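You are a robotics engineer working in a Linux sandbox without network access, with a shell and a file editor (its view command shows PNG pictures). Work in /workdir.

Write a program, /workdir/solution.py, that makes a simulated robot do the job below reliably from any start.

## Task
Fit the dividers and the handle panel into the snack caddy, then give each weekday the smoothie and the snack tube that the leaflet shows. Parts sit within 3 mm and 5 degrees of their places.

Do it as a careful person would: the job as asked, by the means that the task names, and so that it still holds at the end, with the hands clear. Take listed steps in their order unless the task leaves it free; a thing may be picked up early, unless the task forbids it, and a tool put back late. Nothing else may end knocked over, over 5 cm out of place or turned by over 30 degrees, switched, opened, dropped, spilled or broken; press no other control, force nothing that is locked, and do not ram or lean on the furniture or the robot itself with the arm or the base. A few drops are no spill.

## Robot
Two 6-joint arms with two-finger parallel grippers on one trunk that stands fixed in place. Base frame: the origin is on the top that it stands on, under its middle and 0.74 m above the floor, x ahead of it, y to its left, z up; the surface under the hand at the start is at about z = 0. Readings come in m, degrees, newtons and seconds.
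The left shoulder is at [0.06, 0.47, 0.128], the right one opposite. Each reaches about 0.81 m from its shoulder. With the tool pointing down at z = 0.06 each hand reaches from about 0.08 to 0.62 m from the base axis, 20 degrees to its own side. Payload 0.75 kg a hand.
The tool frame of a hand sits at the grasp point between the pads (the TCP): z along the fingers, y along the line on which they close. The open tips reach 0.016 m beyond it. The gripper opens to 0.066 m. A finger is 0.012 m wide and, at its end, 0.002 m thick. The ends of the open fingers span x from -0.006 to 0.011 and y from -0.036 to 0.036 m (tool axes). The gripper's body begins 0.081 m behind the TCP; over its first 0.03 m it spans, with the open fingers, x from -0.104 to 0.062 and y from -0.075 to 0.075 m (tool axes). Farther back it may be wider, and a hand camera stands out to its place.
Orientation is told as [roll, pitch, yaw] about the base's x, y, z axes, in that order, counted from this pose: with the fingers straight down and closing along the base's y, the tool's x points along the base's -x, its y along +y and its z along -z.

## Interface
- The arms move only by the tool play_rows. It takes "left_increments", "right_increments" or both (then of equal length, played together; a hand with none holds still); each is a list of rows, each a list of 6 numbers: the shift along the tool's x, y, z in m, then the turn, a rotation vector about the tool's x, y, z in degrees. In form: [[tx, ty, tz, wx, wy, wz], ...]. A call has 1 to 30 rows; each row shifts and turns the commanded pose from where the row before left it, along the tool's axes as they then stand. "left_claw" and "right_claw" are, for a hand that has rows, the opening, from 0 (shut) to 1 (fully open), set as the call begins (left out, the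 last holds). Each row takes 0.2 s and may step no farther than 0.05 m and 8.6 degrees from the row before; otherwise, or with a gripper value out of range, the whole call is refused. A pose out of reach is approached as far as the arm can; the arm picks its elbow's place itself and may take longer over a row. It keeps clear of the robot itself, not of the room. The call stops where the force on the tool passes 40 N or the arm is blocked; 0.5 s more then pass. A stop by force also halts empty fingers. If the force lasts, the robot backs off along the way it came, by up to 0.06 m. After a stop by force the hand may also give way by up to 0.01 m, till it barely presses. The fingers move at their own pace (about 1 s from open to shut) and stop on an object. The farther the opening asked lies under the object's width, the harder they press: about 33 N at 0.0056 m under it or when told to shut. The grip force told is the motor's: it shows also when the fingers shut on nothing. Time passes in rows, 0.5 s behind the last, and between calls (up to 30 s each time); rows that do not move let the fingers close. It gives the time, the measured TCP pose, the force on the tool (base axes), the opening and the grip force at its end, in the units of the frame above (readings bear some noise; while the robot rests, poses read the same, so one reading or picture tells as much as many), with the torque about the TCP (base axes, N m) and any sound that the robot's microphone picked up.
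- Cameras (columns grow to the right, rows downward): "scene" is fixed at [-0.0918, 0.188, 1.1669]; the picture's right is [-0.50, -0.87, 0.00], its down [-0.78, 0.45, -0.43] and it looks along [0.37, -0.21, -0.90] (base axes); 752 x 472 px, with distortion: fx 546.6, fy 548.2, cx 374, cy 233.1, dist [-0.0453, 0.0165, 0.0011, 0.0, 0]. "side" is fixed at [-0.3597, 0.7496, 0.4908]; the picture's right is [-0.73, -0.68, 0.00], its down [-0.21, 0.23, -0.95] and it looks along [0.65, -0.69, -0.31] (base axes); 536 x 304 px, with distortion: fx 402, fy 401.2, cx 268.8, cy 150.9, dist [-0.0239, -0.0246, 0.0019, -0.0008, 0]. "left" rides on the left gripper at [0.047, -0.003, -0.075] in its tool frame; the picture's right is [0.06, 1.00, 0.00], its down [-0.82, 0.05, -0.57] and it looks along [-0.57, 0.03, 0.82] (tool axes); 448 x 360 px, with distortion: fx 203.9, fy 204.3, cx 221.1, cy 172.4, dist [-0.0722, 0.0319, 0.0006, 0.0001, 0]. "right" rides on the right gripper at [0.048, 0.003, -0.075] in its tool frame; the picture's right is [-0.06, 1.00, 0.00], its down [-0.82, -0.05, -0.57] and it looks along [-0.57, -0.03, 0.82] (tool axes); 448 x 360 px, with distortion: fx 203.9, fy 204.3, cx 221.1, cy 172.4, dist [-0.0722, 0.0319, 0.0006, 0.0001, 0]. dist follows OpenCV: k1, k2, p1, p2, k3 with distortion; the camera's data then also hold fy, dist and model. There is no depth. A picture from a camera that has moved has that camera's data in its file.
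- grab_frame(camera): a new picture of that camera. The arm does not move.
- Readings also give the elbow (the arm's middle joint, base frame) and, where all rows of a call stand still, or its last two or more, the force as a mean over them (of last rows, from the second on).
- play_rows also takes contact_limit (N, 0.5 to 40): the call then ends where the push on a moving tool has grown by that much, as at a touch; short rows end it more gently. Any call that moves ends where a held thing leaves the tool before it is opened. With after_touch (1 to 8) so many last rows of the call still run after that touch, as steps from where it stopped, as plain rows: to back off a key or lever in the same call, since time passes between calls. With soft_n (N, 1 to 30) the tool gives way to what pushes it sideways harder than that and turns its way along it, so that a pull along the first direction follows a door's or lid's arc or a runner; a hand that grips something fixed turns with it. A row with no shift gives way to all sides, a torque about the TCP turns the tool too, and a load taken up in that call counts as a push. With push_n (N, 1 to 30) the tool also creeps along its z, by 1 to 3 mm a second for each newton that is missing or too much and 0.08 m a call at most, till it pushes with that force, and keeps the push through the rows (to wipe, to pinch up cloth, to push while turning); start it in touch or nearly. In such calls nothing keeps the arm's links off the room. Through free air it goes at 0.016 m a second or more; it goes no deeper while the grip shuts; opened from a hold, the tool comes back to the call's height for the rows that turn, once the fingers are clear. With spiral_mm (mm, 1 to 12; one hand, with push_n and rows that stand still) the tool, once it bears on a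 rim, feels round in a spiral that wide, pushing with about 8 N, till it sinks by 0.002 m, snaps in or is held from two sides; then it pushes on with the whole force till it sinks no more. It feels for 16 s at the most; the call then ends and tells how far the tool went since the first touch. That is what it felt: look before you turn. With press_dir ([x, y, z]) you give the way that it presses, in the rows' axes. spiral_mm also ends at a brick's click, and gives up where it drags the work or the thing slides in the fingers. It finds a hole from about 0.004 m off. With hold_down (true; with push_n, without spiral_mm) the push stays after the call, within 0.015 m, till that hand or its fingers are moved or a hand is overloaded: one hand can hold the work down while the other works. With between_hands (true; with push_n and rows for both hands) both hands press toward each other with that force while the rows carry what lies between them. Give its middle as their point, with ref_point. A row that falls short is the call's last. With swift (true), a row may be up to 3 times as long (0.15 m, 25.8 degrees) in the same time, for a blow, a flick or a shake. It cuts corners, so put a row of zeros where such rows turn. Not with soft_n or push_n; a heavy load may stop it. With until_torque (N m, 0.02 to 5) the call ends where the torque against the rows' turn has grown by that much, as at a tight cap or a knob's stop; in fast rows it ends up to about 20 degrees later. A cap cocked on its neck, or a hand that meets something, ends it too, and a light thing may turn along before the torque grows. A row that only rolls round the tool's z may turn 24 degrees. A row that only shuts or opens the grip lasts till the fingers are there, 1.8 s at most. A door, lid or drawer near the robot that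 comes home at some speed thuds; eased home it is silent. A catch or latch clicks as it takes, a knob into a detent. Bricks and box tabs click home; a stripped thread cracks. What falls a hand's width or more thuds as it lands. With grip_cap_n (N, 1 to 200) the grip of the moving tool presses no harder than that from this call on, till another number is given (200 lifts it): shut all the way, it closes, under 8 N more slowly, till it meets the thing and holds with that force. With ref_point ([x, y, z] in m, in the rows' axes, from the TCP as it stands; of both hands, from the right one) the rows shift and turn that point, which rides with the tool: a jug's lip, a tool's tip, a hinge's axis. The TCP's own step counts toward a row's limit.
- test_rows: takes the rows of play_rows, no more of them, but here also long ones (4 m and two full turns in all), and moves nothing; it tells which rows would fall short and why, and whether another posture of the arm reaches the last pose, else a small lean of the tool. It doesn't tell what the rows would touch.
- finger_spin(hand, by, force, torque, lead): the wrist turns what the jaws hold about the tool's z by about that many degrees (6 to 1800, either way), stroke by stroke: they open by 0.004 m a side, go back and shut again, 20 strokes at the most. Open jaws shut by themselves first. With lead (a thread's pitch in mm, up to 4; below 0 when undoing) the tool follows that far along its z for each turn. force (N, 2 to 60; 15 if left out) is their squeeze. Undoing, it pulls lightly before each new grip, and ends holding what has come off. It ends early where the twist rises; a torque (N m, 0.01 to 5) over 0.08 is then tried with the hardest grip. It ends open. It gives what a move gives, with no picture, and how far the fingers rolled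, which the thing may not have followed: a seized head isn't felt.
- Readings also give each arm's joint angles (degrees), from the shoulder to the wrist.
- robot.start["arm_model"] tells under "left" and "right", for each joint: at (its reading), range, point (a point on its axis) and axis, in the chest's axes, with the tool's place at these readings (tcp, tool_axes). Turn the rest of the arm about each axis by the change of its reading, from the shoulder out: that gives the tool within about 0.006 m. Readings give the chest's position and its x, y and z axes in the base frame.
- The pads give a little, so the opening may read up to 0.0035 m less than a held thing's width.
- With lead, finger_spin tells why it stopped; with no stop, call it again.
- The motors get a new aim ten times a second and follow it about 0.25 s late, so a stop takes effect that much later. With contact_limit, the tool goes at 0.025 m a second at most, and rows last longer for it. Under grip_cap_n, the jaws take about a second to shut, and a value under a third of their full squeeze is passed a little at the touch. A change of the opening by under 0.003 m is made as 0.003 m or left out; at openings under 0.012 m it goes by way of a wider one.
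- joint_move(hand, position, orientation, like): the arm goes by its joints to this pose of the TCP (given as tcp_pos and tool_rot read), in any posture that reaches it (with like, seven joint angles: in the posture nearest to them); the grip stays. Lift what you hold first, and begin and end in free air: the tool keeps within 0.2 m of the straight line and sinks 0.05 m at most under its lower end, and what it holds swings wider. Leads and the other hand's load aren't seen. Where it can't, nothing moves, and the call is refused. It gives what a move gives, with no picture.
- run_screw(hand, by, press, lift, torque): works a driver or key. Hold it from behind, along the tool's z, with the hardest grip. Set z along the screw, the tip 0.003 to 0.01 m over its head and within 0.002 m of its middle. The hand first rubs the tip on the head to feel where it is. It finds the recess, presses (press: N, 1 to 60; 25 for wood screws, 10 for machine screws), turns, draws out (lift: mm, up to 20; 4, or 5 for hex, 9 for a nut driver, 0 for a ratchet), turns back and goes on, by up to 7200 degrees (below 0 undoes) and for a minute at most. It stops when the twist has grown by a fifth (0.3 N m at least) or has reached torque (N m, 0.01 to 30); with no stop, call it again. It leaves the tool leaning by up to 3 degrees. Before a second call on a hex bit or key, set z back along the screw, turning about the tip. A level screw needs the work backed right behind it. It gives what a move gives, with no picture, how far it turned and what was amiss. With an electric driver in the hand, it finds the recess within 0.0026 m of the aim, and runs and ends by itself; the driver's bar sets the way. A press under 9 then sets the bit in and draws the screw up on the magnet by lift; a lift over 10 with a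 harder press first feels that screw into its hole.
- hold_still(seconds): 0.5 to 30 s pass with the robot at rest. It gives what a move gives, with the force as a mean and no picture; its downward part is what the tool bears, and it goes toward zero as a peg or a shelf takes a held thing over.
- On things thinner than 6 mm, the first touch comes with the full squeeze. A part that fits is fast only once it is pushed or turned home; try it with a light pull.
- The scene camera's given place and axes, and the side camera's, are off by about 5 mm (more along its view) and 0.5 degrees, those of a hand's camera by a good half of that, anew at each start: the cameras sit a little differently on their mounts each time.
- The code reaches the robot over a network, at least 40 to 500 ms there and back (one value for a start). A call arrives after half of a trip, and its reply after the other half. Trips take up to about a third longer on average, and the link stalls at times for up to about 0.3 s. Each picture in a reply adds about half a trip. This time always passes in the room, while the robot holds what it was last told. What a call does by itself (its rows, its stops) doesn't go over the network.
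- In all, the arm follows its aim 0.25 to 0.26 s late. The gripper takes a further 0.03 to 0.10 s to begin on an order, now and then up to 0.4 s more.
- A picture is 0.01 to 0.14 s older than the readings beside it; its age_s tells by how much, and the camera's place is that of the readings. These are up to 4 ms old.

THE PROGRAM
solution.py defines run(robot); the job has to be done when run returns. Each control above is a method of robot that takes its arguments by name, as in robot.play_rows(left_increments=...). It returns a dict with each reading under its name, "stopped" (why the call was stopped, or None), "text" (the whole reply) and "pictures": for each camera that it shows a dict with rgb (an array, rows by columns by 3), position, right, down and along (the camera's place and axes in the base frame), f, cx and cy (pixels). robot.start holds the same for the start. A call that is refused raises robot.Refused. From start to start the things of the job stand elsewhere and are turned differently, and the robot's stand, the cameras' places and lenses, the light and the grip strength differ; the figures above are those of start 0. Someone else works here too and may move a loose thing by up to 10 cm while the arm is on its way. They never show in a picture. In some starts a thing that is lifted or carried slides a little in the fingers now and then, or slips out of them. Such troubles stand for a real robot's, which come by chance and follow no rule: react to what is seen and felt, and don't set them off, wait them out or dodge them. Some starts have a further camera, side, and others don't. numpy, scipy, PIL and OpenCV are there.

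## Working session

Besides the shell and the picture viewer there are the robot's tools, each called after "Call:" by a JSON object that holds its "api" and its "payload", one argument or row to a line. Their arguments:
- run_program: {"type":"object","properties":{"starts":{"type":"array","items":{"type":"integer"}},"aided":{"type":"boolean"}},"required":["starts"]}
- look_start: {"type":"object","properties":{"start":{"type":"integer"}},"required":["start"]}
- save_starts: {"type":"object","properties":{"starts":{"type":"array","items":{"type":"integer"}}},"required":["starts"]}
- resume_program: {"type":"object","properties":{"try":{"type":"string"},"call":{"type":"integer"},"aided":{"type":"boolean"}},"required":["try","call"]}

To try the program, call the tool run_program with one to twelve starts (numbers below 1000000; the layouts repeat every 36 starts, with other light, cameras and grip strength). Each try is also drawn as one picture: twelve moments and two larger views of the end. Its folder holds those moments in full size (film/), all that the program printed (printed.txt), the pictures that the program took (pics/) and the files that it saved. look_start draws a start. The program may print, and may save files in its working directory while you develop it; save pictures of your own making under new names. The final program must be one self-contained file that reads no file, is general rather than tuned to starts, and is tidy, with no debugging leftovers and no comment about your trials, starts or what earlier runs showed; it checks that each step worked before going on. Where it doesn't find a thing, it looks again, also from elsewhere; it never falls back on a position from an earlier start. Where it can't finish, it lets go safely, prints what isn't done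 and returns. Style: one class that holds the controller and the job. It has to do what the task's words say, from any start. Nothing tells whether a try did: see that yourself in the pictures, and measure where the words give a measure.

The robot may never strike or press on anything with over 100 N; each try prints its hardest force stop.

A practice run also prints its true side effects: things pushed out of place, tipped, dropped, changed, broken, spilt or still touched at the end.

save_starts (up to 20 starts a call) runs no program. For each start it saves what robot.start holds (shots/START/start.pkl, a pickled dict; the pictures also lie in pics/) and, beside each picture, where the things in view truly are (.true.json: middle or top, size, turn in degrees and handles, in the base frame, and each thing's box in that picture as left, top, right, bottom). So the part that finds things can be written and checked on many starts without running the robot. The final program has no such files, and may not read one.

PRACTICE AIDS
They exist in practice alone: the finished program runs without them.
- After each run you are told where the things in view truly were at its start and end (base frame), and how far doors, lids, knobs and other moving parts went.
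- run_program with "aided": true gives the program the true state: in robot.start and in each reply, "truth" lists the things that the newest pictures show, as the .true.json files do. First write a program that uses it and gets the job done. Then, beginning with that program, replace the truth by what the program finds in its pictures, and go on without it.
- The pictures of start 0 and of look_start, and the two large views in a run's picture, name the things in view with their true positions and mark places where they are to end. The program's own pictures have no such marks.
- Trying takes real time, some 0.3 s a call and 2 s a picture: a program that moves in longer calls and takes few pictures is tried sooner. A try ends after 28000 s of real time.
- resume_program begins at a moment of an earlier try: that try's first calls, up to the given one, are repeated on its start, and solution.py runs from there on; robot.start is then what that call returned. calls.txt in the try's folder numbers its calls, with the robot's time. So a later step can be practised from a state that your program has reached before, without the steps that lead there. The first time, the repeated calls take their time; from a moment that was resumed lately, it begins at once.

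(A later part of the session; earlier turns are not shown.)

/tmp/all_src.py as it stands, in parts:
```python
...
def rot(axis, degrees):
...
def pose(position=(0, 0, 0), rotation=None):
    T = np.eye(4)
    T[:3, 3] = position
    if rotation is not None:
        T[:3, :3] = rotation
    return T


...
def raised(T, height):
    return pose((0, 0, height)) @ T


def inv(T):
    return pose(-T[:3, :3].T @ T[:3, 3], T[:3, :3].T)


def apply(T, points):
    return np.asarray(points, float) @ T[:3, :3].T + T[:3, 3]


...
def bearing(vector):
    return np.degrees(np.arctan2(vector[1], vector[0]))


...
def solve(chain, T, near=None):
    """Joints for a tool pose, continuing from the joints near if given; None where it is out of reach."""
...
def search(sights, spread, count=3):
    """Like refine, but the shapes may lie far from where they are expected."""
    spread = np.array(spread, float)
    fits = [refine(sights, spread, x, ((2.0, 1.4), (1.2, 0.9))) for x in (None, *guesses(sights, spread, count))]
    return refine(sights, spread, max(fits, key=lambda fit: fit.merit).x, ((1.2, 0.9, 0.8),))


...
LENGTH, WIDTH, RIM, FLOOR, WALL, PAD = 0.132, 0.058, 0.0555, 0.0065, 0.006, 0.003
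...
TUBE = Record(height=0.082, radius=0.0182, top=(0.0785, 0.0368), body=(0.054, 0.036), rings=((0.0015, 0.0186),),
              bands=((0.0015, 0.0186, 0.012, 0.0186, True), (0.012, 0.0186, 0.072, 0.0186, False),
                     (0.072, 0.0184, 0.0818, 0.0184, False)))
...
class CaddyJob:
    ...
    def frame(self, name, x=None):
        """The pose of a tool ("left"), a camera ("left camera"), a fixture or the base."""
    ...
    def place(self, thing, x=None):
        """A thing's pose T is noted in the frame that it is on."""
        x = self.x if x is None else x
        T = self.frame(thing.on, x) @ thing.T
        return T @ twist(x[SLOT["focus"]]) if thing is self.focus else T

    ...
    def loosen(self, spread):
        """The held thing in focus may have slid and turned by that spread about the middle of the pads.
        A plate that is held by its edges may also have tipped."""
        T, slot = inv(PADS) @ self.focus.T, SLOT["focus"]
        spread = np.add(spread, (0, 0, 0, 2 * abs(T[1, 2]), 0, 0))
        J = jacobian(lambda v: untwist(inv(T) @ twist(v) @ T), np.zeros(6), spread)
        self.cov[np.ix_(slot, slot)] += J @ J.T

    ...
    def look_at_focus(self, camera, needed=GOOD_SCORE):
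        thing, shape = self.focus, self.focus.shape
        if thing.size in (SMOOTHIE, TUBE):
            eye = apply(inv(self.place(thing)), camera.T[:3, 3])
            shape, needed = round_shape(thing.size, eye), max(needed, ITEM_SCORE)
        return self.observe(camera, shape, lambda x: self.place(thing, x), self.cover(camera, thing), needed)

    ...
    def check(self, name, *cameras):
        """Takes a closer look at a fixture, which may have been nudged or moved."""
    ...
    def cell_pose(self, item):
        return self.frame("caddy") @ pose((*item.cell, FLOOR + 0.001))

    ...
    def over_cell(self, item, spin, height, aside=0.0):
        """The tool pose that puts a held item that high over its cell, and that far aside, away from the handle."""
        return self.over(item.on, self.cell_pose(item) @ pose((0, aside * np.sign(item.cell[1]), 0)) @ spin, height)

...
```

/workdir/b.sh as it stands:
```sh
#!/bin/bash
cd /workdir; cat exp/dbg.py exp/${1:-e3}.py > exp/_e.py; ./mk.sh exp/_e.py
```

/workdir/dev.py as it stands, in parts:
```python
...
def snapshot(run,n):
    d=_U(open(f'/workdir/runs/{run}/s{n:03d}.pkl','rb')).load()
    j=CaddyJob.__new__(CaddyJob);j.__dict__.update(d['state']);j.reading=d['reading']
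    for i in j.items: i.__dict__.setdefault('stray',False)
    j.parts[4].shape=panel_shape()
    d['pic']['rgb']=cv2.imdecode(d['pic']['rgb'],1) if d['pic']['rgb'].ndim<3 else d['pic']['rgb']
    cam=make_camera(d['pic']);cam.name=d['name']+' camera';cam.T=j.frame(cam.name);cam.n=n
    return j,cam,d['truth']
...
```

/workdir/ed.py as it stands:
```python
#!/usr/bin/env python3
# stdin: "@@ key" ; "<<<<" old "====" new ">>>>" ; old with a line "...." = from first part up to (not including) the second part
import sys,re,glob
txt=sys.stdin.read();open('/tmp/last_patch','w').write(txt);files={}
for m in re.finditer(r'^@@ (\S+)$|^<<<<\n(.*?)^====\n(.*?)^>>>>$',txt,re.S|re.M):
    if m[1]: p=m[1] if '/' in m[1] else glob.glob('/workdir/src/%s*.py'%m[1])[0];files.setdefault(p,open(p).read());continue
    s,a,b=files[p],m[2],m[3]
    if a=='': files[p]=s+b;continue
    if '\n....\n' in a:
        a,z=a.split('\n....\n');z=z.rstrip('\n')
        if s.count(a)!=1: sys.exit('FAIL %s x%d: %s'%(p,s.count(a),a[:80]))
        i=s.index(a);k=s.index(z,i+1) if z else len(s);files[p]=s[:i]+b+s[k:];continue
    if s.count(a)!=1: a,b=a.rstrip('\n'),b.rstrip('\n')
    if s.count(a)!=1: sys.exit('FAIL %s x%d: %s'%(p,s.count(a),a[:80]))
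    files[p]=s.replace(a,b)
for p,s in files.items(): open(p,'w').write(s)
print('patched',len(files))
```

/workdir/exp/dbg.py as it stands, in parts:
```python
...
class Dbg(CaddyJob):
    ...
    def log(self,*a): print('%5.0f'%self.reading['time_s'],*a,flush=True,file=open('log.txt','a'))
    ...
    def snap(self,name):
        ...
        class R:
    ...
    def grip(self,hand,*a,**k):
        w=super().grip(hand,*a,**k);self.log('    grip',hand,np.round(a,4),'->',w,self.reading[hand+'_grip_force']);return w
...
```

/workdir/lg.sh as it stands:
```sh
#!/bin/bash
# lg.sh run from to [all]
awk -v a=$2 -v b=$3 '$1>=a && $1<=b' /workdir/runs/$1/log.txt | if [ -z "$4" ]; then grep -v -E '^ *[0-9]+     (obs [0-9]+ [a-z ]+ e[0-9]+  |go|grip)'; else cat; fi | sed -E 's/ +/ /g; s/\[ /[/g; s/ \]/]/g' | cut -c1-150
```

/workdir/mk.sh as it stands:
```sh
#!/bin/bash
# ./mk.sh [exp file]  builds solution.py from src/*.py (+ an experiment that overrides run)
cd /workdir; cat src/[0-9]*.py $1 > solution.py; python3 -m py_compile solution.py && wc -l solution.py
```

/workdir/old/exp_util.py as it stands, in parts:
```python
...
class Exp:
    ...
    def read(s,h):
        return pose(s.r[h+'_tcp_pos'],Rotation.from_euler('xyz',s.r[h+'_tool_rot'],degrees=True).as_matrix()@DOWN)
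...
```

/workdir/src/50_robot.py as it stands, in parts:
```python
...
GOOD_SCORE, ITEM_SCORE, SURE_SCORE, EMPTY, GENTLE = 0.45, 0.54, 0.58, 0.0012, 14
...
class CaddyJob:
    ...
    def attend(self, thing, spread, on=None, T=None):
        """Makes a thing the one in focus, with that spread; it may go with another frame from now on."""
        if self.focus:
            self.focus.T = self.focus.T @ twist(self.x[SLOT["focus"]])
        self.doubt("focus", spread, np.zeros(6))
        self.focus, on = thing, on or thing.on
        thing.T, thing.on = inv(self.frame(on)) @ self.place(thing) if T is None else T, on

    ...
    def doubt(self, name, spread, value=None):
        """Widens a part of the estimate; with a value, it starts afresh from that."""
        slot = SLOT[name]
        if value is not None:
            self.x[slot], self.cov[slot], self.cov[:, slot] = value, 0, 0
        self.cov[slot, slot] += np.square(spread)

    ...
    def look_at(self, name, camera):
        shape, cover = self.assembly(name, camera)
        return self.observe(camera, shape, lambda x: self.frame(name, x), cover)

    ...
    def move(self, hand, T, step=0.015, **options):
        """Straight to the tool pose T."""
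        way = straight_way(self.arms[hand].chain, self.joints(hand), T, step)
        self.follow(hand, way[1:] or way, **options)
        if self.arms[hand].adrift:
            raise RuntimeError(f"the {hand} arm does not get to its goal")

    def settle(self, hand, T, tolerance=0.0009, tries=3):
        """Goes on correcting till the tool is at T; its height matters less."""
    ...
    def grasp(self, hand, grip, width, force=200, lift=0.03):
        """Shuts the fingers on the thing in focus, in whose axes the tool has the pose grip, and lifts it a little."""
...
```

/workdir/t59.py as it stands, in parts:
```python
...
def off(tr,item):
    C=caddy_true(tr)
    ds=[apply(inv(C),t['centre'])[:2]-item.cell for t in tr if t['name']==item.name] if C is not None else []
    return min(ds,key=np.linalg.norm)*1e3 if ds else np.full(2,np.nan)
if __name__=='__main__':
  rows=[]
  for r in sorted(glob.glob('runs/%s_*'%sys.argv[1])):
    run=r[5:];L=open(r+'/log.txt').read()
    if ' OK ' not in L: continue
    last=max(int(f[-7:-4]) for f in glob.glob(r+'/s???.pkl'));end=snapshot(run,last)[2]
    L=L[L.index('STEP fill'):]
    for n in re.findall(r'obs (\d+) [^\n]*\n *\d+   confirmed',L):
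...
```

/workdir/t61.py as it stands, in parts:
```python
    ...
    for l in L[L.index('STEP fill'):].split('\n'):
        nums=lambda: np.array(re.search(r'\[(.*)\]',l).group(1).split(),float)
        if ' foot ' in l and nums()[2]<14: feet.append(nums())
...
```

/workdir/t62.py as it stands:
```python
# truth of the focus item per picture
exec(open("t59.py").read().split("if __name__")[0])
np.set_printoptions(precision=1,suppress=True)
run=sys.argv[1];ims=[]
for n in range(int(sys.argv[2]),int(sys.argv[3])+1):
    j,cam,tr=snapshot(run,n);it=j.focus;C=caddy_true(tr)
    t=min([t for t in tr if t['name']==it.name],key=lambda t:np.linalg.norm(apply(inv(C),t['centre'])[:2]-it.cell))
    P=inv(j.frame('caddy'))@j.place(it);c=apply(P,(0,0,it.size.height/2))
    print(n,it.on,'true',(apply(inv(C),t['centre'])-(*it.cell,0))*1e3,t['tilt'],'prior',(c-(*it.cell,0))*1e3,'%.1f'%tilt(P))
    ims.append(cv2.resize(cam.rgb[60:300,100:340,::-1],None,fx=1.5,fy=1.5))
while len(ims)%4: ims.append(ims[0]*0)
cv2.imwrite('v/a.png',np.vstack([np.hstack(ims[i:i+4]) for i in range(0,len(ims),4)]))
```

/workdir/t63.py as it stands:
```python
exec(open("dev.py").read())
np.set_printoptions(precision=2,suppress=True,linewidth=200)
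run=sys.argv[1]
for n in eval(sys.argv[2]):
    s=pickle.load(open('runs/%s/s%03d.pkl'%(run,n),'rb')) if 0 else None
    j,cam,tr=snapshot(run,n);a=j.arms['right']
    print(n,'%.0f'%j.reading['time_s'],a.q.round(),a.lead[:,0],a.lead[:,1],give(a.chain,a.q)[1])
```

```bash
cd /workdir && awk '$2>=945 && $2<=1000' runs/030_start96/calls.txt | cut -c1-200; ./lg.sh 030_start96 989 1070 all | grep ' go ' | cut -c1-120; python3 t63.py 030_start96 "range(195,210)"
```

```text
524 945.0 s play_rows
525 947.1 s play_rows
526 948.9 s play_rows
527 955.8 s play_rows
528 958.7 s play_rows
529 962.9 s play_rows
530 964.0 s joint_move
531 968.5 s play_rows
532 972.7 s play_rows
533 973.8 s joint_move
534 978.2 s play_rows
535 979.5 s play_rows
536 980.6 s play_rows
537 984.8 s play_rows
538 985.9 s joint_move
539 988.8 s play_rows
540 989.1 s grab_frame
541 992.0 s grab_frame
 989 go right 9 [300. -470. 300.] miss [-3.8 -6.1 2.2] [1.6 0.2 1.8] F [4.0, 1.1, 2.4] o34.8
 1004 go right 25 [275. -325. 96.] miss [-1.3 -1. -1.3] [-0.3 0.3 0.9] F [1.5, -0.9, 1.2] o34.8
 1006 go right 1 [273. -327. 85.] miss [0.3 -1.1 -0.9] [0.4 0.2 0.4] F [5.0, 4.3, -2.3] o34.8
 1008 go right 6 [273. -327. 64.] miss [0.8 0.5 2.] [0.2 -0. 0.1] F [-0.5, 0.6, 5.3] o34.8
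 1012 go right 5 [274. -326. 115.] miss [2.7 -1.8 1.3] [0.9 -0. 0.3] F [-0.2, 0.3, -4.1] o52.9
 1016 go right 16 [272. -329. 155.] miss [-0.7 0.1 1.] [0.3 -0.3 0.4] F [1.0, 0.2, 2.1] o52.9
 1019 go right 3 [274. -327. 123.] miss [2.1 0.4 1.8] [-0.2 -0.1 -0.1] F [-0.5, 1.4, 2.8] o52.9
 1021 go right 1 [273. -327. 118.] miss [1. -2.7 -0.9] [0.8 0.2 -0.6] F [0.9, 0.8, 2.5] o52.9
 1022 go right 1 [273. -327. 118.] miss [0.6 -0.5 1.6] [0.2 -0.3 -0.4] F [0.3, -1.0, -3.4] o52.9
 1024 go right 4 [273. -327. 94.] miss [0.9 0.8 0.4] [-0.1 -0.1 0.] F [2.1, 0.6, 3.5] o52.9
 1025 go right 1 [273. -327. 94.] miss [1.2 -0.8 -0.1] [0.3 -0. -0.1] F [3.1, 0.8, 0.5] o52.9
 1027 go right 1 [273. -327. 94.] miss [-0.6 0.6 -0.7] [-0.2 0.1 -0.1] F [3.7, 1.6, -1.0] o52.9
 1031 go right 4 [272. -327. 123.] miss [-0.2 -0.3 -0.2] [0.2 0. -0.1] F [1.7, -0.7, -4.2] o35.9
 1037 go right 26 [284. -94. 228.] miss [0.9 -0. -3.6] [-0.1 0.2 0.1] F [4.6, 6.3, 2.2] o35.9
 1040 go right 5 [285. -94. 151.] miss [-0. 0.4 1.1] [0.1 -0.2 -0.1] F [-0.1, 1.2, 2.4] o35.9
 1042 go right 1 [280. -92. 146.] miss [-0.6 0.1 -0.3] [-0.1 -0.2 -0.4] F [0.6, -0.8, 1.3] o35.9
 1045 go right 6 [280. -92. 125.] miss [0.7 0. 0.8] [0.1 0. -0.] F [-1.3, 0.6, 3.4] o35.9
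 1048 go right 4 [280. -91. 98.] miss [1.6 0.5 0.4] [0.3 0. 0.1] F [1.0, 0.0, 1.7] o35.9
 1050 go right 1 [280. -92. 91.] miss [1.4 1.5 0.8] [0.2 0.1 0.] F [0.2, 0.2, 2.4] o35.9
 1051 go right 1 [280. -92. 91.] miss [0. 1.7 0.3] [-0.1 -0. -0.2] F [4.0, 7.0, -0.8] o35.9
 1053 go right 1 [281. -92. 91.] miss [0.5 0.9 0.9] [-0.2 -0.2 -0.2] F [3.3, 7.5, -1.9] o35.9
 1054 go right 1 [281. -92. 91.] miss [-1.1 -1. 0.4] [-0. -0.1 -0.1] F [4.3, 6.7, 0.1] o35.9
 1056 go right 1 [282. -93. 91.] miss [-0.4 -0.2 0.8] [0.2 0. -0.2] F [-3.8, -5.9, -0.8] o35.9
 1058 go right 1 [282. -93. 91.] miss [-0.5 -0.3 1.2] [-0.1 0.2 0.1] F [-3.0, -6.0, -1.2] o35.9
 1063 go right 5 [282. -93. 142.] miss [-0. 1.3 0.1] [-0. -0. -0.1] F [-0.3, 0.6, -3.0] o42.2
 1069 go right 21 [300. -470. 300.] miss [-3. -1. 1.2] [0.3 -0.1 -0.1] F [4.0, 0.3, 3.4] o42.2
195 938 [ 24. -19. 155.  67.  26. -79.] [-0.04 -0.17 -0.46 -0.36  0.63  0.67] [-0.02  0.04  0.13 -0.2  -0.04 -0.24] [0.3  0.35 0.42 0.15 0.12 0.3 ]
196 989 [  1. -27. 102.  -4.  95.  -0.] [-0.05  0.01 -0.1  -0.54  0.06  0.56] [ 0.   -0.03  0.18  0.41  0.05  0.21] [0.3  0.34 0.42 0.15 0.12 0.3 ]
197 989 [  1. -27. 102.  -4.  95.  -0.] [-0.05  0.01 -0.1  -0.54  0.06  0.56] [ 0.   -0.03  0.18  0.41  0.05  0.21] [0.3  0.34 0.42 0.15 0.12 0.3 ]
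198 1004 [ 39.  22. 102.  -8. 107.  -7.] [ 0.01 -0.03 -0.32 -0.63  0.12  0.05] [ 0.04 -0.06  0.15  0.4   0.04 -0.1 ] [0.3  0.53 0.42 0.15 0.12 0.3 ]
199 1016 [ 35. -18. 122.  -3.  74.   3.] [-0.18  0.11 -0.43 -0.44  0.16 -0.58] [ 0.11  0.04  0.13  0.43  0.03 -0.14] [0.3  0.39 0.42 0.15 0.12 0.3 ]
200 1019 [ 34. -15. 126.  -2.  68.   2.] [-0.05  0.05 -0.22 -0.51  0.08 -0.37] [ 0.07  0.03  0.16  0.42  0.04 -0.26] [0.3  0.4  0.42 0.15 0.12 0.3 ]
201 1037 [ 60.  16.  69.  -3.  94. -55.] [-0.03 -0.09 -0.37  0.04  0.28 -0.23] [ 0.08 -0.02  0.12 -0.03  0.02 -0.13] [0.3  0.62 0.42 0.15 0.12 0.3 ]
202 1040 [ 60.  17.  82.  -2.  81. -56.] [-0.03 -0.04 -0.34  0.02  0.3  -0.19] [ 0.08 -0.    0.13 -0.04  0.01 -0.14] [0.3  0.62 0.42 0.15 0.12 0.3 ]
203 1042 [ 60.  17.  83.  -2.  81. -55.] [-0.02 -0.01 -0.4  -0.04  0.36 -0.02] [ 0.08  0.01  0.12 -0.06  0.01 -0.04] [0.3  0.62 0.42 0.15 0.12 0.3 ]
204 1045 [ 60.  18.  85.  -2.  77. -55.] [-0.02 -0.01 -0.4  -0.04  0.36 -0.02] [ 0.08  0.01  0.12 -0.06  0.01 -0.04] [0.3  0.63 0.42 0.15 0.12 0.3 ]
205 1048 [ 60.  20.  88.  -2.  73. -55.] [-0.02 -0.01 -0.4  -0.04  0.36 -0.02] [ 0.08  0.01  0.12 -0.06  0.01 -0.04] [0.3  0.63 0.42 0.15 0.12 0.3 ]
206 1051 [ 60.  21.  89.  -2.  72. -55.] [-0.02 -0.22 -0.02  0.01  0.17 -0.04] [ 0.08  0.05  0.17 -0.05  0.03 -0.03] [0.3  0.63 0.42 0.15 0.12 0.3 ]
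207 1054 [ 60.  20.  89.  -1.  72. -55.] [ 0.03 -0.18 -0.02 -0.09  0.14  0.09] [ 0.05  0.03  0.17 -0.03  0.03 -0.02] [0.3  0.63 0.42 0.15 0.12 0.3 ]
208 1058 [ 60.  20.  89.  -1.  72. -55.] [-0.02 -0.12 -0.05 -0.03  0.1   0.03] [ 0.08  0.07  0.2  -0.    0.01 -0.05] [0.3  0.63 0.42 0.15 0.12 0.3 ]
209 1060 [ 60.  20.  89.  -1.  72. -55.] [-0.02 -0.12 -0.05 -0.03  0.1   0.03] [ 0.08  0.07  0.2  -0.    0.01 -0.05] [0.3  0.63 0.42 0.15 0.12 0.3 ]
```

```bash
cd /workdir && python3 t62.py 030_start96 170 190; python3 t62.py 030_start101 128 137; python3 t62.py 030_start101 152 157;python3 t62.py 030_start98 145 158
```

```text
170 right true [  0.1  -1.5 106. ] 1 prior [  0.5  -0.2 104.6] 0.2
171 right true [ 0.5 -2.4 88. ] 1 prior [ 0.6 -1.2 86.8] 0.2
172 right true [-0.8 -1.8 54. ] 1 prior [-0. -1. 53.] 0.1
173 right true [ 3.2 -1.3 54. ] 2 prior [ 3.6 -1.3 53.6] 1.1
174 right true [-3.1 -1.7 47. ] 0 prior [-2.2 -0.  47.6] 0.7
175 right true [ 1.4 -2.  50. ] 1 prior [ 1.3 -1.3 50.1] 0.2
176 right true [ 2.3 -1.6 52. ] 2 prior [ 2.4 -1.3 51.7] 0.6
177 right true [ 1.2  1.1 52. ] 1 prior [ 1.9  1.4 51.7] 0.4
178 caddy true [-1.   1.3 47. ] 0 prior [ 0.   0.  46.5] 0.0
179 right true [ 0.3  0.8 56. ] 2 prior [-0.3  2.7 54.8] 0.2
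180 right true [ 0.1 -1.5 52. ] 2 prior [ 0.8 -0.5 51.7] 0.2
181 right true [ 1.  -1.1 51. ] 2 prior [ 0.6  0.  50.1] 0.1
182 caddy true [ 1.8 -3.  47. ] 0 prior [ 0.  -0.  46.5] 0.0
183 right true [ 1.8 -3.  57. ] 3 prior [ 2.3 -0.2 55.9] 0.5
184 right true [-0.5 -2.8 52. ] 2 prior [-0.2 -0.5 50.3] 0.2
185 right true [-3.1 -1.7 48. ] 2 prior [-2.7 -0.2 46.4] 0.5
186 right true [-0.8 -1.8 50. ] 2 prior [ 0.9  0.4 48.1] 0.1
187 right true [ 1.  -1.1 52. ] 3 prior [ 1.3  1.3 50.6] 0.2
188 right true [ 0.8 -3.3 53. ] 2 prior [ 1.7 -1.2 52.2] 0.4
189 caddy true [ 1.8 -3.  47. ] 0 prior [ 0.  -0.  46.5] 0.0
190 caddy true [ 1.8 -3.  47. ] 0 prior [ 2.3 -1.8 46.5] 0.0
128 right true [ -2.2  -2.8 110. ] 3 prior [ -3.8  -3.6 108.6] 0.4
129 right true [  2.4   0.9 105. ] 2 prior [  0.1   0.7 103.1] 0.2
130 right true [ 2.5 -0.1 83. ] 2 prior [ 0.3 -0.1 81.7] 0.2
131 right true [ 2.4  0.9 58. ] 2 prior [ 0.5  0.  55.9] 0.2
132 right true [ 2.4  0.9 52. ] 2 prior [-0.4 -0.2 49.6] 0.1
133 caddy true [ 3.3  1.  47. ] 0 prior [-0.   0.  46.5] 0.0
134 right true [ 2.2  1.9 54. ] 1 prior [ 0.4  1.4 53.1] 0.5
135 right true [ 1.5 -0.2 51. ] 1 prior [ 0.  -0.3 50.9] 0.3
136 caddy true [ 2.6 -1.1 47. ] 0 prior [ 0.   0.  46.5] 0.0
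137 caddy true [ 2.6 -1.1 47. ] 0 prior [ 1.3  0.2 46.5] 0.0
152 right true [  0.   -0.2 101. ] 1 prior [ -0.6   1.4 100.9] 0.4
153 right true [ 2.1 -0.9 84. ] 1 prior [ 0.8  0.3 84.1] 0.3
154 right true [ 2.1 -0.9 56. ] 1 prior [ 0.7 -0.1 56.8] 0.4
155 right true [ 1.2 -1.1 50. ] 0 prior [-0.2 -0.1 50.8] 0.1
156 caddy true [ 2.1 -0.9 47. ] 0 prior [ 0.  -0.  46.5] 0.0
157 caddy true [ 2.1 -0.9 47. ] 0 prior [ 0.   0.4 46.7] 0.0
145 right true [ -1.3  -3.4 108. ] 1 prior [ -0.7  -5.3 109.2] 0.2
146 right true [ -0.8   2.7 105. ] 2 prior [  0.    0.3 104.2] 0.1
147 right true [-0.8  2.7 84. ] 1 prior [-0.8  0.4 82.9] 0.2
148 right true [ 0.2  2.5 56. ] 1 prior [ 0.6 -0.6 55.2] 0.3
149 right true [-0.5  3.7 50. ] 1 prior [ 0.1  0.8 48.3] 0.2
150 right true [-1.3  0.8 52. ] 1 prior [-0.9 -2.2 50.7] 0.2
151 right true [-1.5  3.9 50. ] 1 prior [-1.3  1.1 48.9] 0.4
152 right true [ 0.4  3.4 50. ] 1 prior [ 0.7  0.4 48.4] 0.1
153 right true [ 0.2  2.5 51. ] 1 prior [ 0.7 -0.3 50.3] 0.1
154 caddy true [-0.5  3.7 47. ] 0 prior [ 0.  -0.  46.5] 0.0
155 right true [ 0.7  4.4 55. ] 1 prior [ 1.5  3.1 53.3] 1.1
156 right true [-0.8  2.7 53. ] 0 prior [ 0.5  0.9 51.3] 0.2
157 right true [-1.   1.7 52. ] 1 prior [-0.8  0.8 50.3] 0.1
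158 right true [-0.3  0.5 54. ] 1 prior [-0.2 -0.3 51.8] 0.2
```

```bash
cd /workdir && cat > t64.py <<'E'
# does a wider spread of the held item's sideways tilt help?  foot prediction against where it came to rest, relative to the hand
exec(open("t59.py").read().split("if __name__")[0])
rows=[]
for r in sorted(glob.glob('runs/%s_*'%sys.argv[1])):
    run=r[5:];L=open(r+'/log.txt').read();n=None;mark=None
    for l in L[L.index('STEP fill'):].split('\n'):
        if ' obs ' in l: n=int(l.split()[2])
        if ' foot ' in l and 'tilt' in l and 25<float(re.search(r'\[(.*)\]',l).group(1).split()[2])<42:
            out=[]
            for sx in (0.1,1.0):
                j,cam,tr=snapshot(run,n);it=j.focus;j.loosen((0,0,0,sx,0,0)) if sx>0.1 else 0
                j.check('caddy',cam);j.look_at_focus(cam)
                tool=inv(j.frame('caddy'))@j.frame(it.on);R=rot('z',90-bearing(tool[:,1]))[:2,:2]
                P=inv(j.frame('caddy'))@j.place(it);c=apply(P,(0,0,it.size.height/2))
                out+=[*(R@((c[:2]-it.cell)*1e3-off(tr,it))),np.degrees((R@P[:2,2])[1])]
            rows.append((it.size is TUBE,*out))
A=np.array(rows);np.set_printoptions(precision=2,suppress=True)
for k in(0,1): a=A[A[:,0]==k][:,1:];print(k,len(a),np.nanmean(a,0),np.nanstd(a,0))
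E
time python3 t64.py '0[23][890]'
```

```text
Traceback (most recent call last):
  File "/workdir/t64.py", line 6, in <module>
    for l in L[L.index('STEP fill'):].split('\n'):
               ~~~~~~~^^^^^^^^^^^^^
ValueError: substring not found

real	0m0.673s
user	0m0.608s
sys	0m0.064s
```

```bash
cd /workdir && sed -i "s/^for r in sorted(glob.glob('runs\/%s_\*'%sys.argv\[1\])):/for r in sorted(sum((glob.glob('runs\/%s_*'%a) for a in sys.argv[1].split(',')),[])):/" t64.py t61.py && time python3 t64.py 028,029,030
```

```text
0 182 [-0.26  0.16  0.02 -0.26  0.17  0.  ] [0.79 0.72 0.18 0.82 0.71 0.25]
1 0 [nan nan nan nan nan nan] [nan nan nan nan nan nan]/workdir/t64.py:18: RuntimeWarning: Mean of empty slice
  for k in(0,1): a=A[A[:,0]==k][:,1:];print(k,len(a),np.nanmean(a,0),np.nanstd(a,0))
numpy/lib/_nanfunctions_impl.py:2015: RuntimeWarning: Degrees of freedom <= 0 for slice.
  var = nanvar(a, axis=axis, dtype=dtype, out=out, ddof=ddof,

real	2m4.471s
user	2m3.391s
sys	0m0.936s
```

```bash
cd /workdir && ./ed.py <<'E'
@@ 70
<<<<
    def off_middle(self, item):
....
        self.attend(item, np.zeros(6))
        self.move(hand, raised(self.frame(hand), 0.05), 0.01, free=False)
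====
    def off_middle(self, item):
        """How far an item's foot is from the middle of its cell's floor; a little height does not count."""
        x, y, z = (self.place(item) - self.cell_pose(item))[:3, 3]
        return max(np.hypot(x, y), z - 0.002)

    def centre_item(self, item, hand, spin):
        """Brings the held item to just over the middle of its cell's floor, as nearly as the joints' friction allows."""
        for tolerance in np.linspace(0.0008, 0.002, 13):
            if self.off_middle(item) < tolerance:
                self.check("caddy", self.snap(hand))
                if self.off_middle(item) < tolerance:
                    return
            self.move(hand, self.over_cell(item, spin, 0.0015))

    def stand_item(self, item, hand, hold):
        """Lets go of the held item in its cell; if it comes to rest beside the middle, the fingers take it again."""
        middle = pose((*item.cell, FLOOR - 0.001)) @ hold.grip.spin
        for attempt in range(3):
            if attempt:
                self.settle(hand, self.place(item) @ hold.grip.T)
                self.grasp(hand, hold.grip.T, hold.grip.width, GENTLE, 0.006)
            self.centre_item(item, hand, hold.grip.spin)
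            self.attend(item, (0.003, 0.003, 0.0002, 0.1, 0.1, 0.01), "caddy", middle)
            self.grip(hand, hold.opening, GENTLE)
            camera = self.snap(hand)
            self.doubt("caddy", (0.001, 0.001, 0.5))
            if not (self.look_at("caddy", camera) and self.look_at_focus(camera)) or self.off_middle(item) < 0.002:
                break
>>>>
<<<<
            self.centre_item(item, hold)
====
            self.stand_item(item, hold.hand, hold)
>>>>
@@ 50
<<<<
            self.arms[hand] = Record(chain=chain, q=solve(chain, T), command=T, adrift=True, mount=inv(T) @ camera.T,
                                     lead=np.zeros((6, 2)), lead_cov=np.tile(np.diag([0.04, 0.015]), (6, 1, 1)))
====
            self.arms[hand] = Record(chain=chain, q=solve(chain, T), command=T, adrift=True, mount=inv(T) @ camera.T,
                                     lead=np.zeros((6, 2)), lead_cov=LEAD_COV.copy())
>>>>
<<<<
MODEL_ERROR = 
====
LEAD_COV, LEAD_LIMITS = np.tile(np.diag([0.04, 0.015]), (6, 1, 1)), ((-0.8, -0.12), (0.8, 0.25))
MODEL_ERROR = 
>>>>
<<<<
        """A move by the joints to where the tool is, after which the commanded pose is known exactly."""
====
        """A move by the joints to where the tool is, after which the commanded pose is known exactly.
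        The joints' lead is learnt anew from there."""
>>>>
<<<<
            arm.command, arm.adrift = T, False
====
            arm.command, arm.adrift, arm.lead, arm.lead_cov = T, False, np.zeros((6, 2)), LEAD_COV.copy()
>>>>
<<<<
            arm.lead += gain * miss[:, None]
====
            arm.lead = np.clip(arm.lead + gain * miss[:, None], *LEAD_LIMITS)
>>>>
@@ exp/dbg.py
<<<<
            if r[0]>=0.002: print('%.0f regrip %.1f'%(self.reading['time_s'],r[0]*1e3))
====
            if r>=0.002: print('%.0f regrip %.1f'%(self.reading['time_s'],r*1e3))
>>>>
E
grep -n "LEAD_COV, \|MODEL_ERROR =" src/50_robot.py
cat > t65.py <<'E'
# the range of the learnt leads
exec(open("dev.py").read())
np.set_printoptions(precision=2,suppress=True,linewidth=200)
A=[]
for r in sorted(sum((glob.glob('runs/%s_*'%a) for a in sys.argv[1].split(',')),[])):
    fs=sorted(glob.glob(r+'/s???.pkl'))
    B=[snapshot(r[5:],int(f[-7:-4]))[0].arms['right' if i>len(fs)*0.4/3 else 'left'].lead for i,f in enumerate(fs[10::3])];A+=B
A=np.array(A)
for p in(0,1,5,50,95,99,100): v=np.percentile(A,p,axis=0);print(p,v[:,0],v[:,1])
E
python3 t65.py 026,027,028; grep -c ADRIFT runs/02[6-9]_*/log.txt runs/030*/log.txt | tr '\n' ' ' | sed 's/runs\///g; s/\/log.txt//g'
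```

```text
patched 3
18:LEAD_COV, LEAD_LIMITS = np.tile(np.diag([0.04, 0.015]), (6, 1, 1)), ((-0.8, -0.12), (0.8, 0.25))
19:MODEL_ERROR = np.array([0.0002, 0.0002, 0.0003, 0.12, 0.12, 0.08])
0 [-0.77 -0.77 -1.43 -0.49 -0.78 -0.87] [-0.37 -0.24 -0.59 -0.46 -0.37 -0.44]
1 [-0.34 -0.57 -0.93 -0.33 -0.52 -0.5 ] [-0.21 -0.12 -0.44 -0.18 -0.3  -0.32]
5 [-0.23 -0.38 -0.59 -0.21 -0.35 -0.3 ] [-0.16 -0.07 -0.18 -0.14 -0.18 -0.2 ]
50 [ 0.01 -0.03 -0.02  0.01  0.    0.02] [-0.04  0.05  0.03 -0.05 -0.03 -0.06]
95 [0.24 0.29 0.48 0.26 0.42 0.31] [0.05 0.19 0.24 0.08 0.14 0.09]
99 [0.36 0.47 0.73 0.4  0.62 0.48] [0.11 0.28 0.37 0.23 0.2  0.22]
100 [0.6  0.7  1.37 0.66 0.89 1.02] [0.24 0.47 0.53 0.39 0.27 0.32]
026_start100:0 026_start102:0 026_start103:1 026_start105:0 026_start72:6 026_start73:3 026_start74:0 026_start97:0 027_start102:2 027_start75:0 027_start76:0 027_start77:0 027_start78:0 027_start79:0 027_start80:0 027_start81:0 028_start82:0 028_start83:0 028_start84:0 028_start85:1 028_start86:0 028_start87:2 028_start88:0 028_start89:0 029_start90:0 029_start91:0 029_start92:0 029_start93:2 030_start101:3 030_start94:2 030_start95:1 030_start96:6 030_start98:2 030_start99:4 
```

```bash
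cd /workdir && for r in 029_start93 030_start101 030_start94 030_start95 030_start98 030_start99 028_start87 026_start72; do echo $r; grep -B1 ADRIFT runs/$r/log.txt | grep -v '^--' | sed -E 's/ +/ /g; s/\[ /[/g; s/ \]/]/g' | cut -c1-120; done
```

```text
029_start93
 893 go right 4 [429. -248. 142.] miss [0.6 1. -2.5] [-0.2 0.4 -0.] F [-0.3, 0.2, -4.4] o27.0
 899 go right 24 [151. -57. 133.] miss [-2.6 -6.1 -3.] [0. 0.1 -0.] F [0.7, 0.8, 1.6] ADRIFT o27.0
 901 go right 8 [148. -63. 270.] miss [-0.3 0.4 -2.4] [-0.1 0.2 -0.2] F [-2.1, -7.1, -4.6] ADRIFT o27.0
030_start101
 570 go right 4 [263. -311. 122.] miss [0.3 -0.3 0.5] [0.2 -0.1 0.1] F [-0.1, -0.2, -3.1] o36.0
 578 go right 33 [334. 24. 232.] miss [0.5 5. 0.1] [0.3 0.4 -0.3] F [-2.2, -3.5, -1.3] ADRIFT o36.0
 580 go right 3 [330. 22. 272.] miss [2.6 2.1 -3.1] [-0.6 -0.2 0.1] F [0.0, 0.4, -4.4] ADRIFT o36.0
 713 go right 4 [81. -98. 56.] miss [-0.9 0.3 1.3] [-0.3 -0.3 -0.6] F [-0.8, 0.8, -4.3] o38.4
 721 go right 40 [275. -327. 99.] miss [-14.5 -10. 131.4] [-0.3 -10.9 -0.5] F [0.9, 1.1, -0.1] ADRIFT o14.7
030_start94
 401 go right 4 [327. -407. 122.] miss [2.8 0.4 -1.4] [-0.1 0.1 0.1] F [-0.2, -0.1, -2.6] o35.9
 408 go right 31 [230. 6. 227.] miss [1.6 2. 6.1] [0.5 -0.6 -0.] F [-1.1, -2.2, -0.6] ADRIFT o35.9
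 410 go right 4 [227. -6. 286.] miss [1.9 2.1 -1.4] [-0.2 0.1 -0.2] F [1.1, 6.6, 0.4] ADRIFT o35.9
030_start95
 671 go right 4 [510. -300. 59.] miss [-0.3 -0.2 -1.] [0.1 0.1 -0.1] F [1.0, -0.2, -4.2] o37.9
 678 go right 37 [279. -281. 66.] miss [-1. 1. 137.8] [-0.1 0.2 -0.2] F [-0.5, -0.4, -0.4] ADRIFT o18.2
030_start98
 646 go right 4 [142. -264. 113.] miss [0.2 4.1 1.2] [-0.6 0.9 0.2] F [-0.6, 0.0, -3.4] o36.1
 656 go right 40 [366. 53. 236.] miss [5. 2.9 7.] [1.4 -0.7 -0.2] F [1.9, 1.2, 1.9] ADRIFT o36.1
 658 go right 3 [366. 48. 284.] miss [2.7 2. 3.] [0.5 0.1 -0.4] F [-0.2, -0.5, -3.8] ADRIFT o36.1
030_start99
 281 SEAT 0.0
 289 go left 21 [275. -50. 192.] miss [-4.3 2.2 -3.1] [0.2 0.1 0.6] F [2.9, -12.4, 0.7] ADRIFT o5.1
 291 go left 6 [269. -40. 270.] miss [-0.8 -0.1 -3.2] [-0. 0.2 -0.1] F [-2.0, 8.2, -5.7] ADRIFT o5.1
 493 go right 4 [273. -431. 124.] miss [-0.8 -0.6 1.] [0.2 -0.3 -0.1] F [-0.5, -0.3, -2.9] o35.9
 501 go right 32 [329. -31. 228.] miss [-6.3 2. -2.4] [-0.1 -0.2 -0.3] F [0.7, 0.4, 2.3] ADRIFT o35.9
 502 go right 4 [318. -36. 270.] miss [-1.6 1.2 -2.] [0.1 0.2 -0.2] F [-4.8, -8.5, -6.2] ADRIFT o35.9
028_start87
 414 go right 4 [437. -469. 143.] miss [-1.4 0.1 -1.7] [-0.1 0.3 0.] F [0.3, -1.2, -5.5] o27.2
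 419 go right 23 [308. -45. 257.] miss [-2.4 -0.9 -2.4] [-0. 0.2 -0.3] F [-4.2, -9.1, -4.7] ADRIFT o27.2
 420 go right 2 [303. -50. 272.] miss [-0.9 -2.1 2.] [0. -0.2 0.] F [1.0, 2.6, -0.8] ADRIFT o27.2
026_start72
 455 grip right [0 14] -> 0.0274 12.4
 457 go right 4 [413. -315. 142.] miss [-0.6 -0.9 5.4] [0.2 -0.8 0.] F [-0.1, -0.6, 0.4] ADRIFT o5.8
 461 grip right [0.02] -> 0.0199 0.1
 463 go right 4 [412. -316. 190.] miss [0.4 0.4 11.1] [0.1 -2.2 0.1] F [0.1, -0.4, -2.5] ADRIFT o19.9
 504 go right 4 [421. -172. 130.] miss [0.2 0.1 0.4] [0. 0.1 -0.1] F [1.2, 0.1, -4.2] o27.1
 509 go right 16 [318. 2. 245.] miss [-2.6 -1.3 -2.8] [0.2 0.1 -0.1] F [0.7, 1.9, 2.4] ADRIFT o27.1
 510 go right 3 [312. -2. 270.] miss [0.3 -0.8 -0.5] [0.1 -0.2 0.1] F [-4.6, -9.0, -5.7] ADRIFT o27.1
 748 grip right [0 14] -> 0.0379 13.4
 750 go right 4 [549. -558. 53.] miss [0.3 -0.8 2.] [0.3 0.4 0.] F [1.4, -0.1, -2.2] ADRIFT o15.4
 754 grip right [0.02] -> 0.0199 0.1
 756 go right 8 [550. -559. 190.] miss [0.7 -0.5 11.9] [1.3 1.1 0.2] F [-8.7, 1.3, -2.6] ADRIFT o19.9
```

```bash
cd /workdir && ./ed.py <<'E'
@@ 50
<<<<
LEAD_COV, LEAD_LIMITS = np.tile(np.diag([0.04, 0.015]), (6, 1, 1)), ((-0.8, -0.12), (0.8, 0.25))
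====
LEAD_COV = np.tile(np.diag([0.04, 0.015]), (6, 1, 1))
>>>>
<<<<
            arm.lead = np.clip(arm.lead + gain * miss[:, None], *LEAD_LIMITS)
====
            arm.lead += gain * miss[:, None]
>>>>
E
sed -n '/def off_middle/,$p' src/70_filling.py; ./b.sh; awk 'length>120' src/*.py
```

```text
patched 1
    def off_middle(self, item):
        """How far an item's foot is from the middle of its cell's floor; a little height does not count."""
        x, y, z = (self.place(item) - self.cell_pose(item))[:3, 3]
        return max(np.hypot(x, y), z - 0.002)

    def centre_item(self, item, hand, spin):
        """Brings the held item to just over the middle of its cell's floor, as nearly as the joints' friction allows."""
        for tolerance in np.linspace(0.0008, 0.002, 13):
            if self.off_middle(item) < tolerance:
                self.check("caddy", self.snap(hand))
                if self.off_middle(item) < tolerance:
                    return
            self.move(hand, self.over_cell(item, spin, 0.0015))

    def stand_item(self, item, hand, hold):
        """Lets go of the held item in its cell; if it comes to rest beside the middle, the fingers take it again."""
        middle = pose((*item.cell, FLOOR - 0.001)) @ hold.grip.spin
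        for attempt in range(3):
            if attempt:
                self.settle(hand, self.place(item) @ hold.grip.T)
                self.grasp(hand, hold.grip.T, hold.grip.width, GENTLE, 0.006)
            self.centre_item(item, hand, hold.grip.spin)
            self.attend(item, (0.003, 0.003, 0.0002, 0.1, 0.1, 0.01), "caddy", middle)
            self.grip(hand, hold.opening, GENTLE)
            camera = self.snap(hand)
            self.doubt("caddy", (0.001, 0.001, 0.5))
            if not (self.look_at("caddy", camera) and self.look_at_focus(camera)) or self.off_middle(item) < 0.002:
                break
        self.attend(item, np.zeros(6))
        self.move(hand, raised(self.frame(hand), 0.05), 0.01, free=False)
2399 solution.py
        """Brings the held item to just over the middle of its cell's floor, as nearly as the joints' friction allows."""
```

```bash
cd /workdir && ./ed.py <<'E'
@@ 70
<<<<
        """Brings the held item to just over the middle of its cell's floor, as nearly as the joints' friction allows."""
====
        """Brings the held item to just over the middle of its cell's floor, as nearly as the arm's friction allows."""
>>>>
<<<<
    def stand_item(self, item, hand, hold):
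====
    def stand_item(self, item, hold):
>>>>
<<<<
        middle = pose((*item.cell, FLOOR - 0.001)) @ hold.grip.spin
====
        hand, middle = hold.hand, pose((*item.cell, FLOOR - 0.001)) @ hold.grip.spin
>>>>
<<<<
self.stand_item(item, hold.hand, hold)
====
self.stand_item(item, hold)
>>>>
E
./b.sh; awk 'length>120' src/*.py
```

```text
patched 1
2399 solution.py
```

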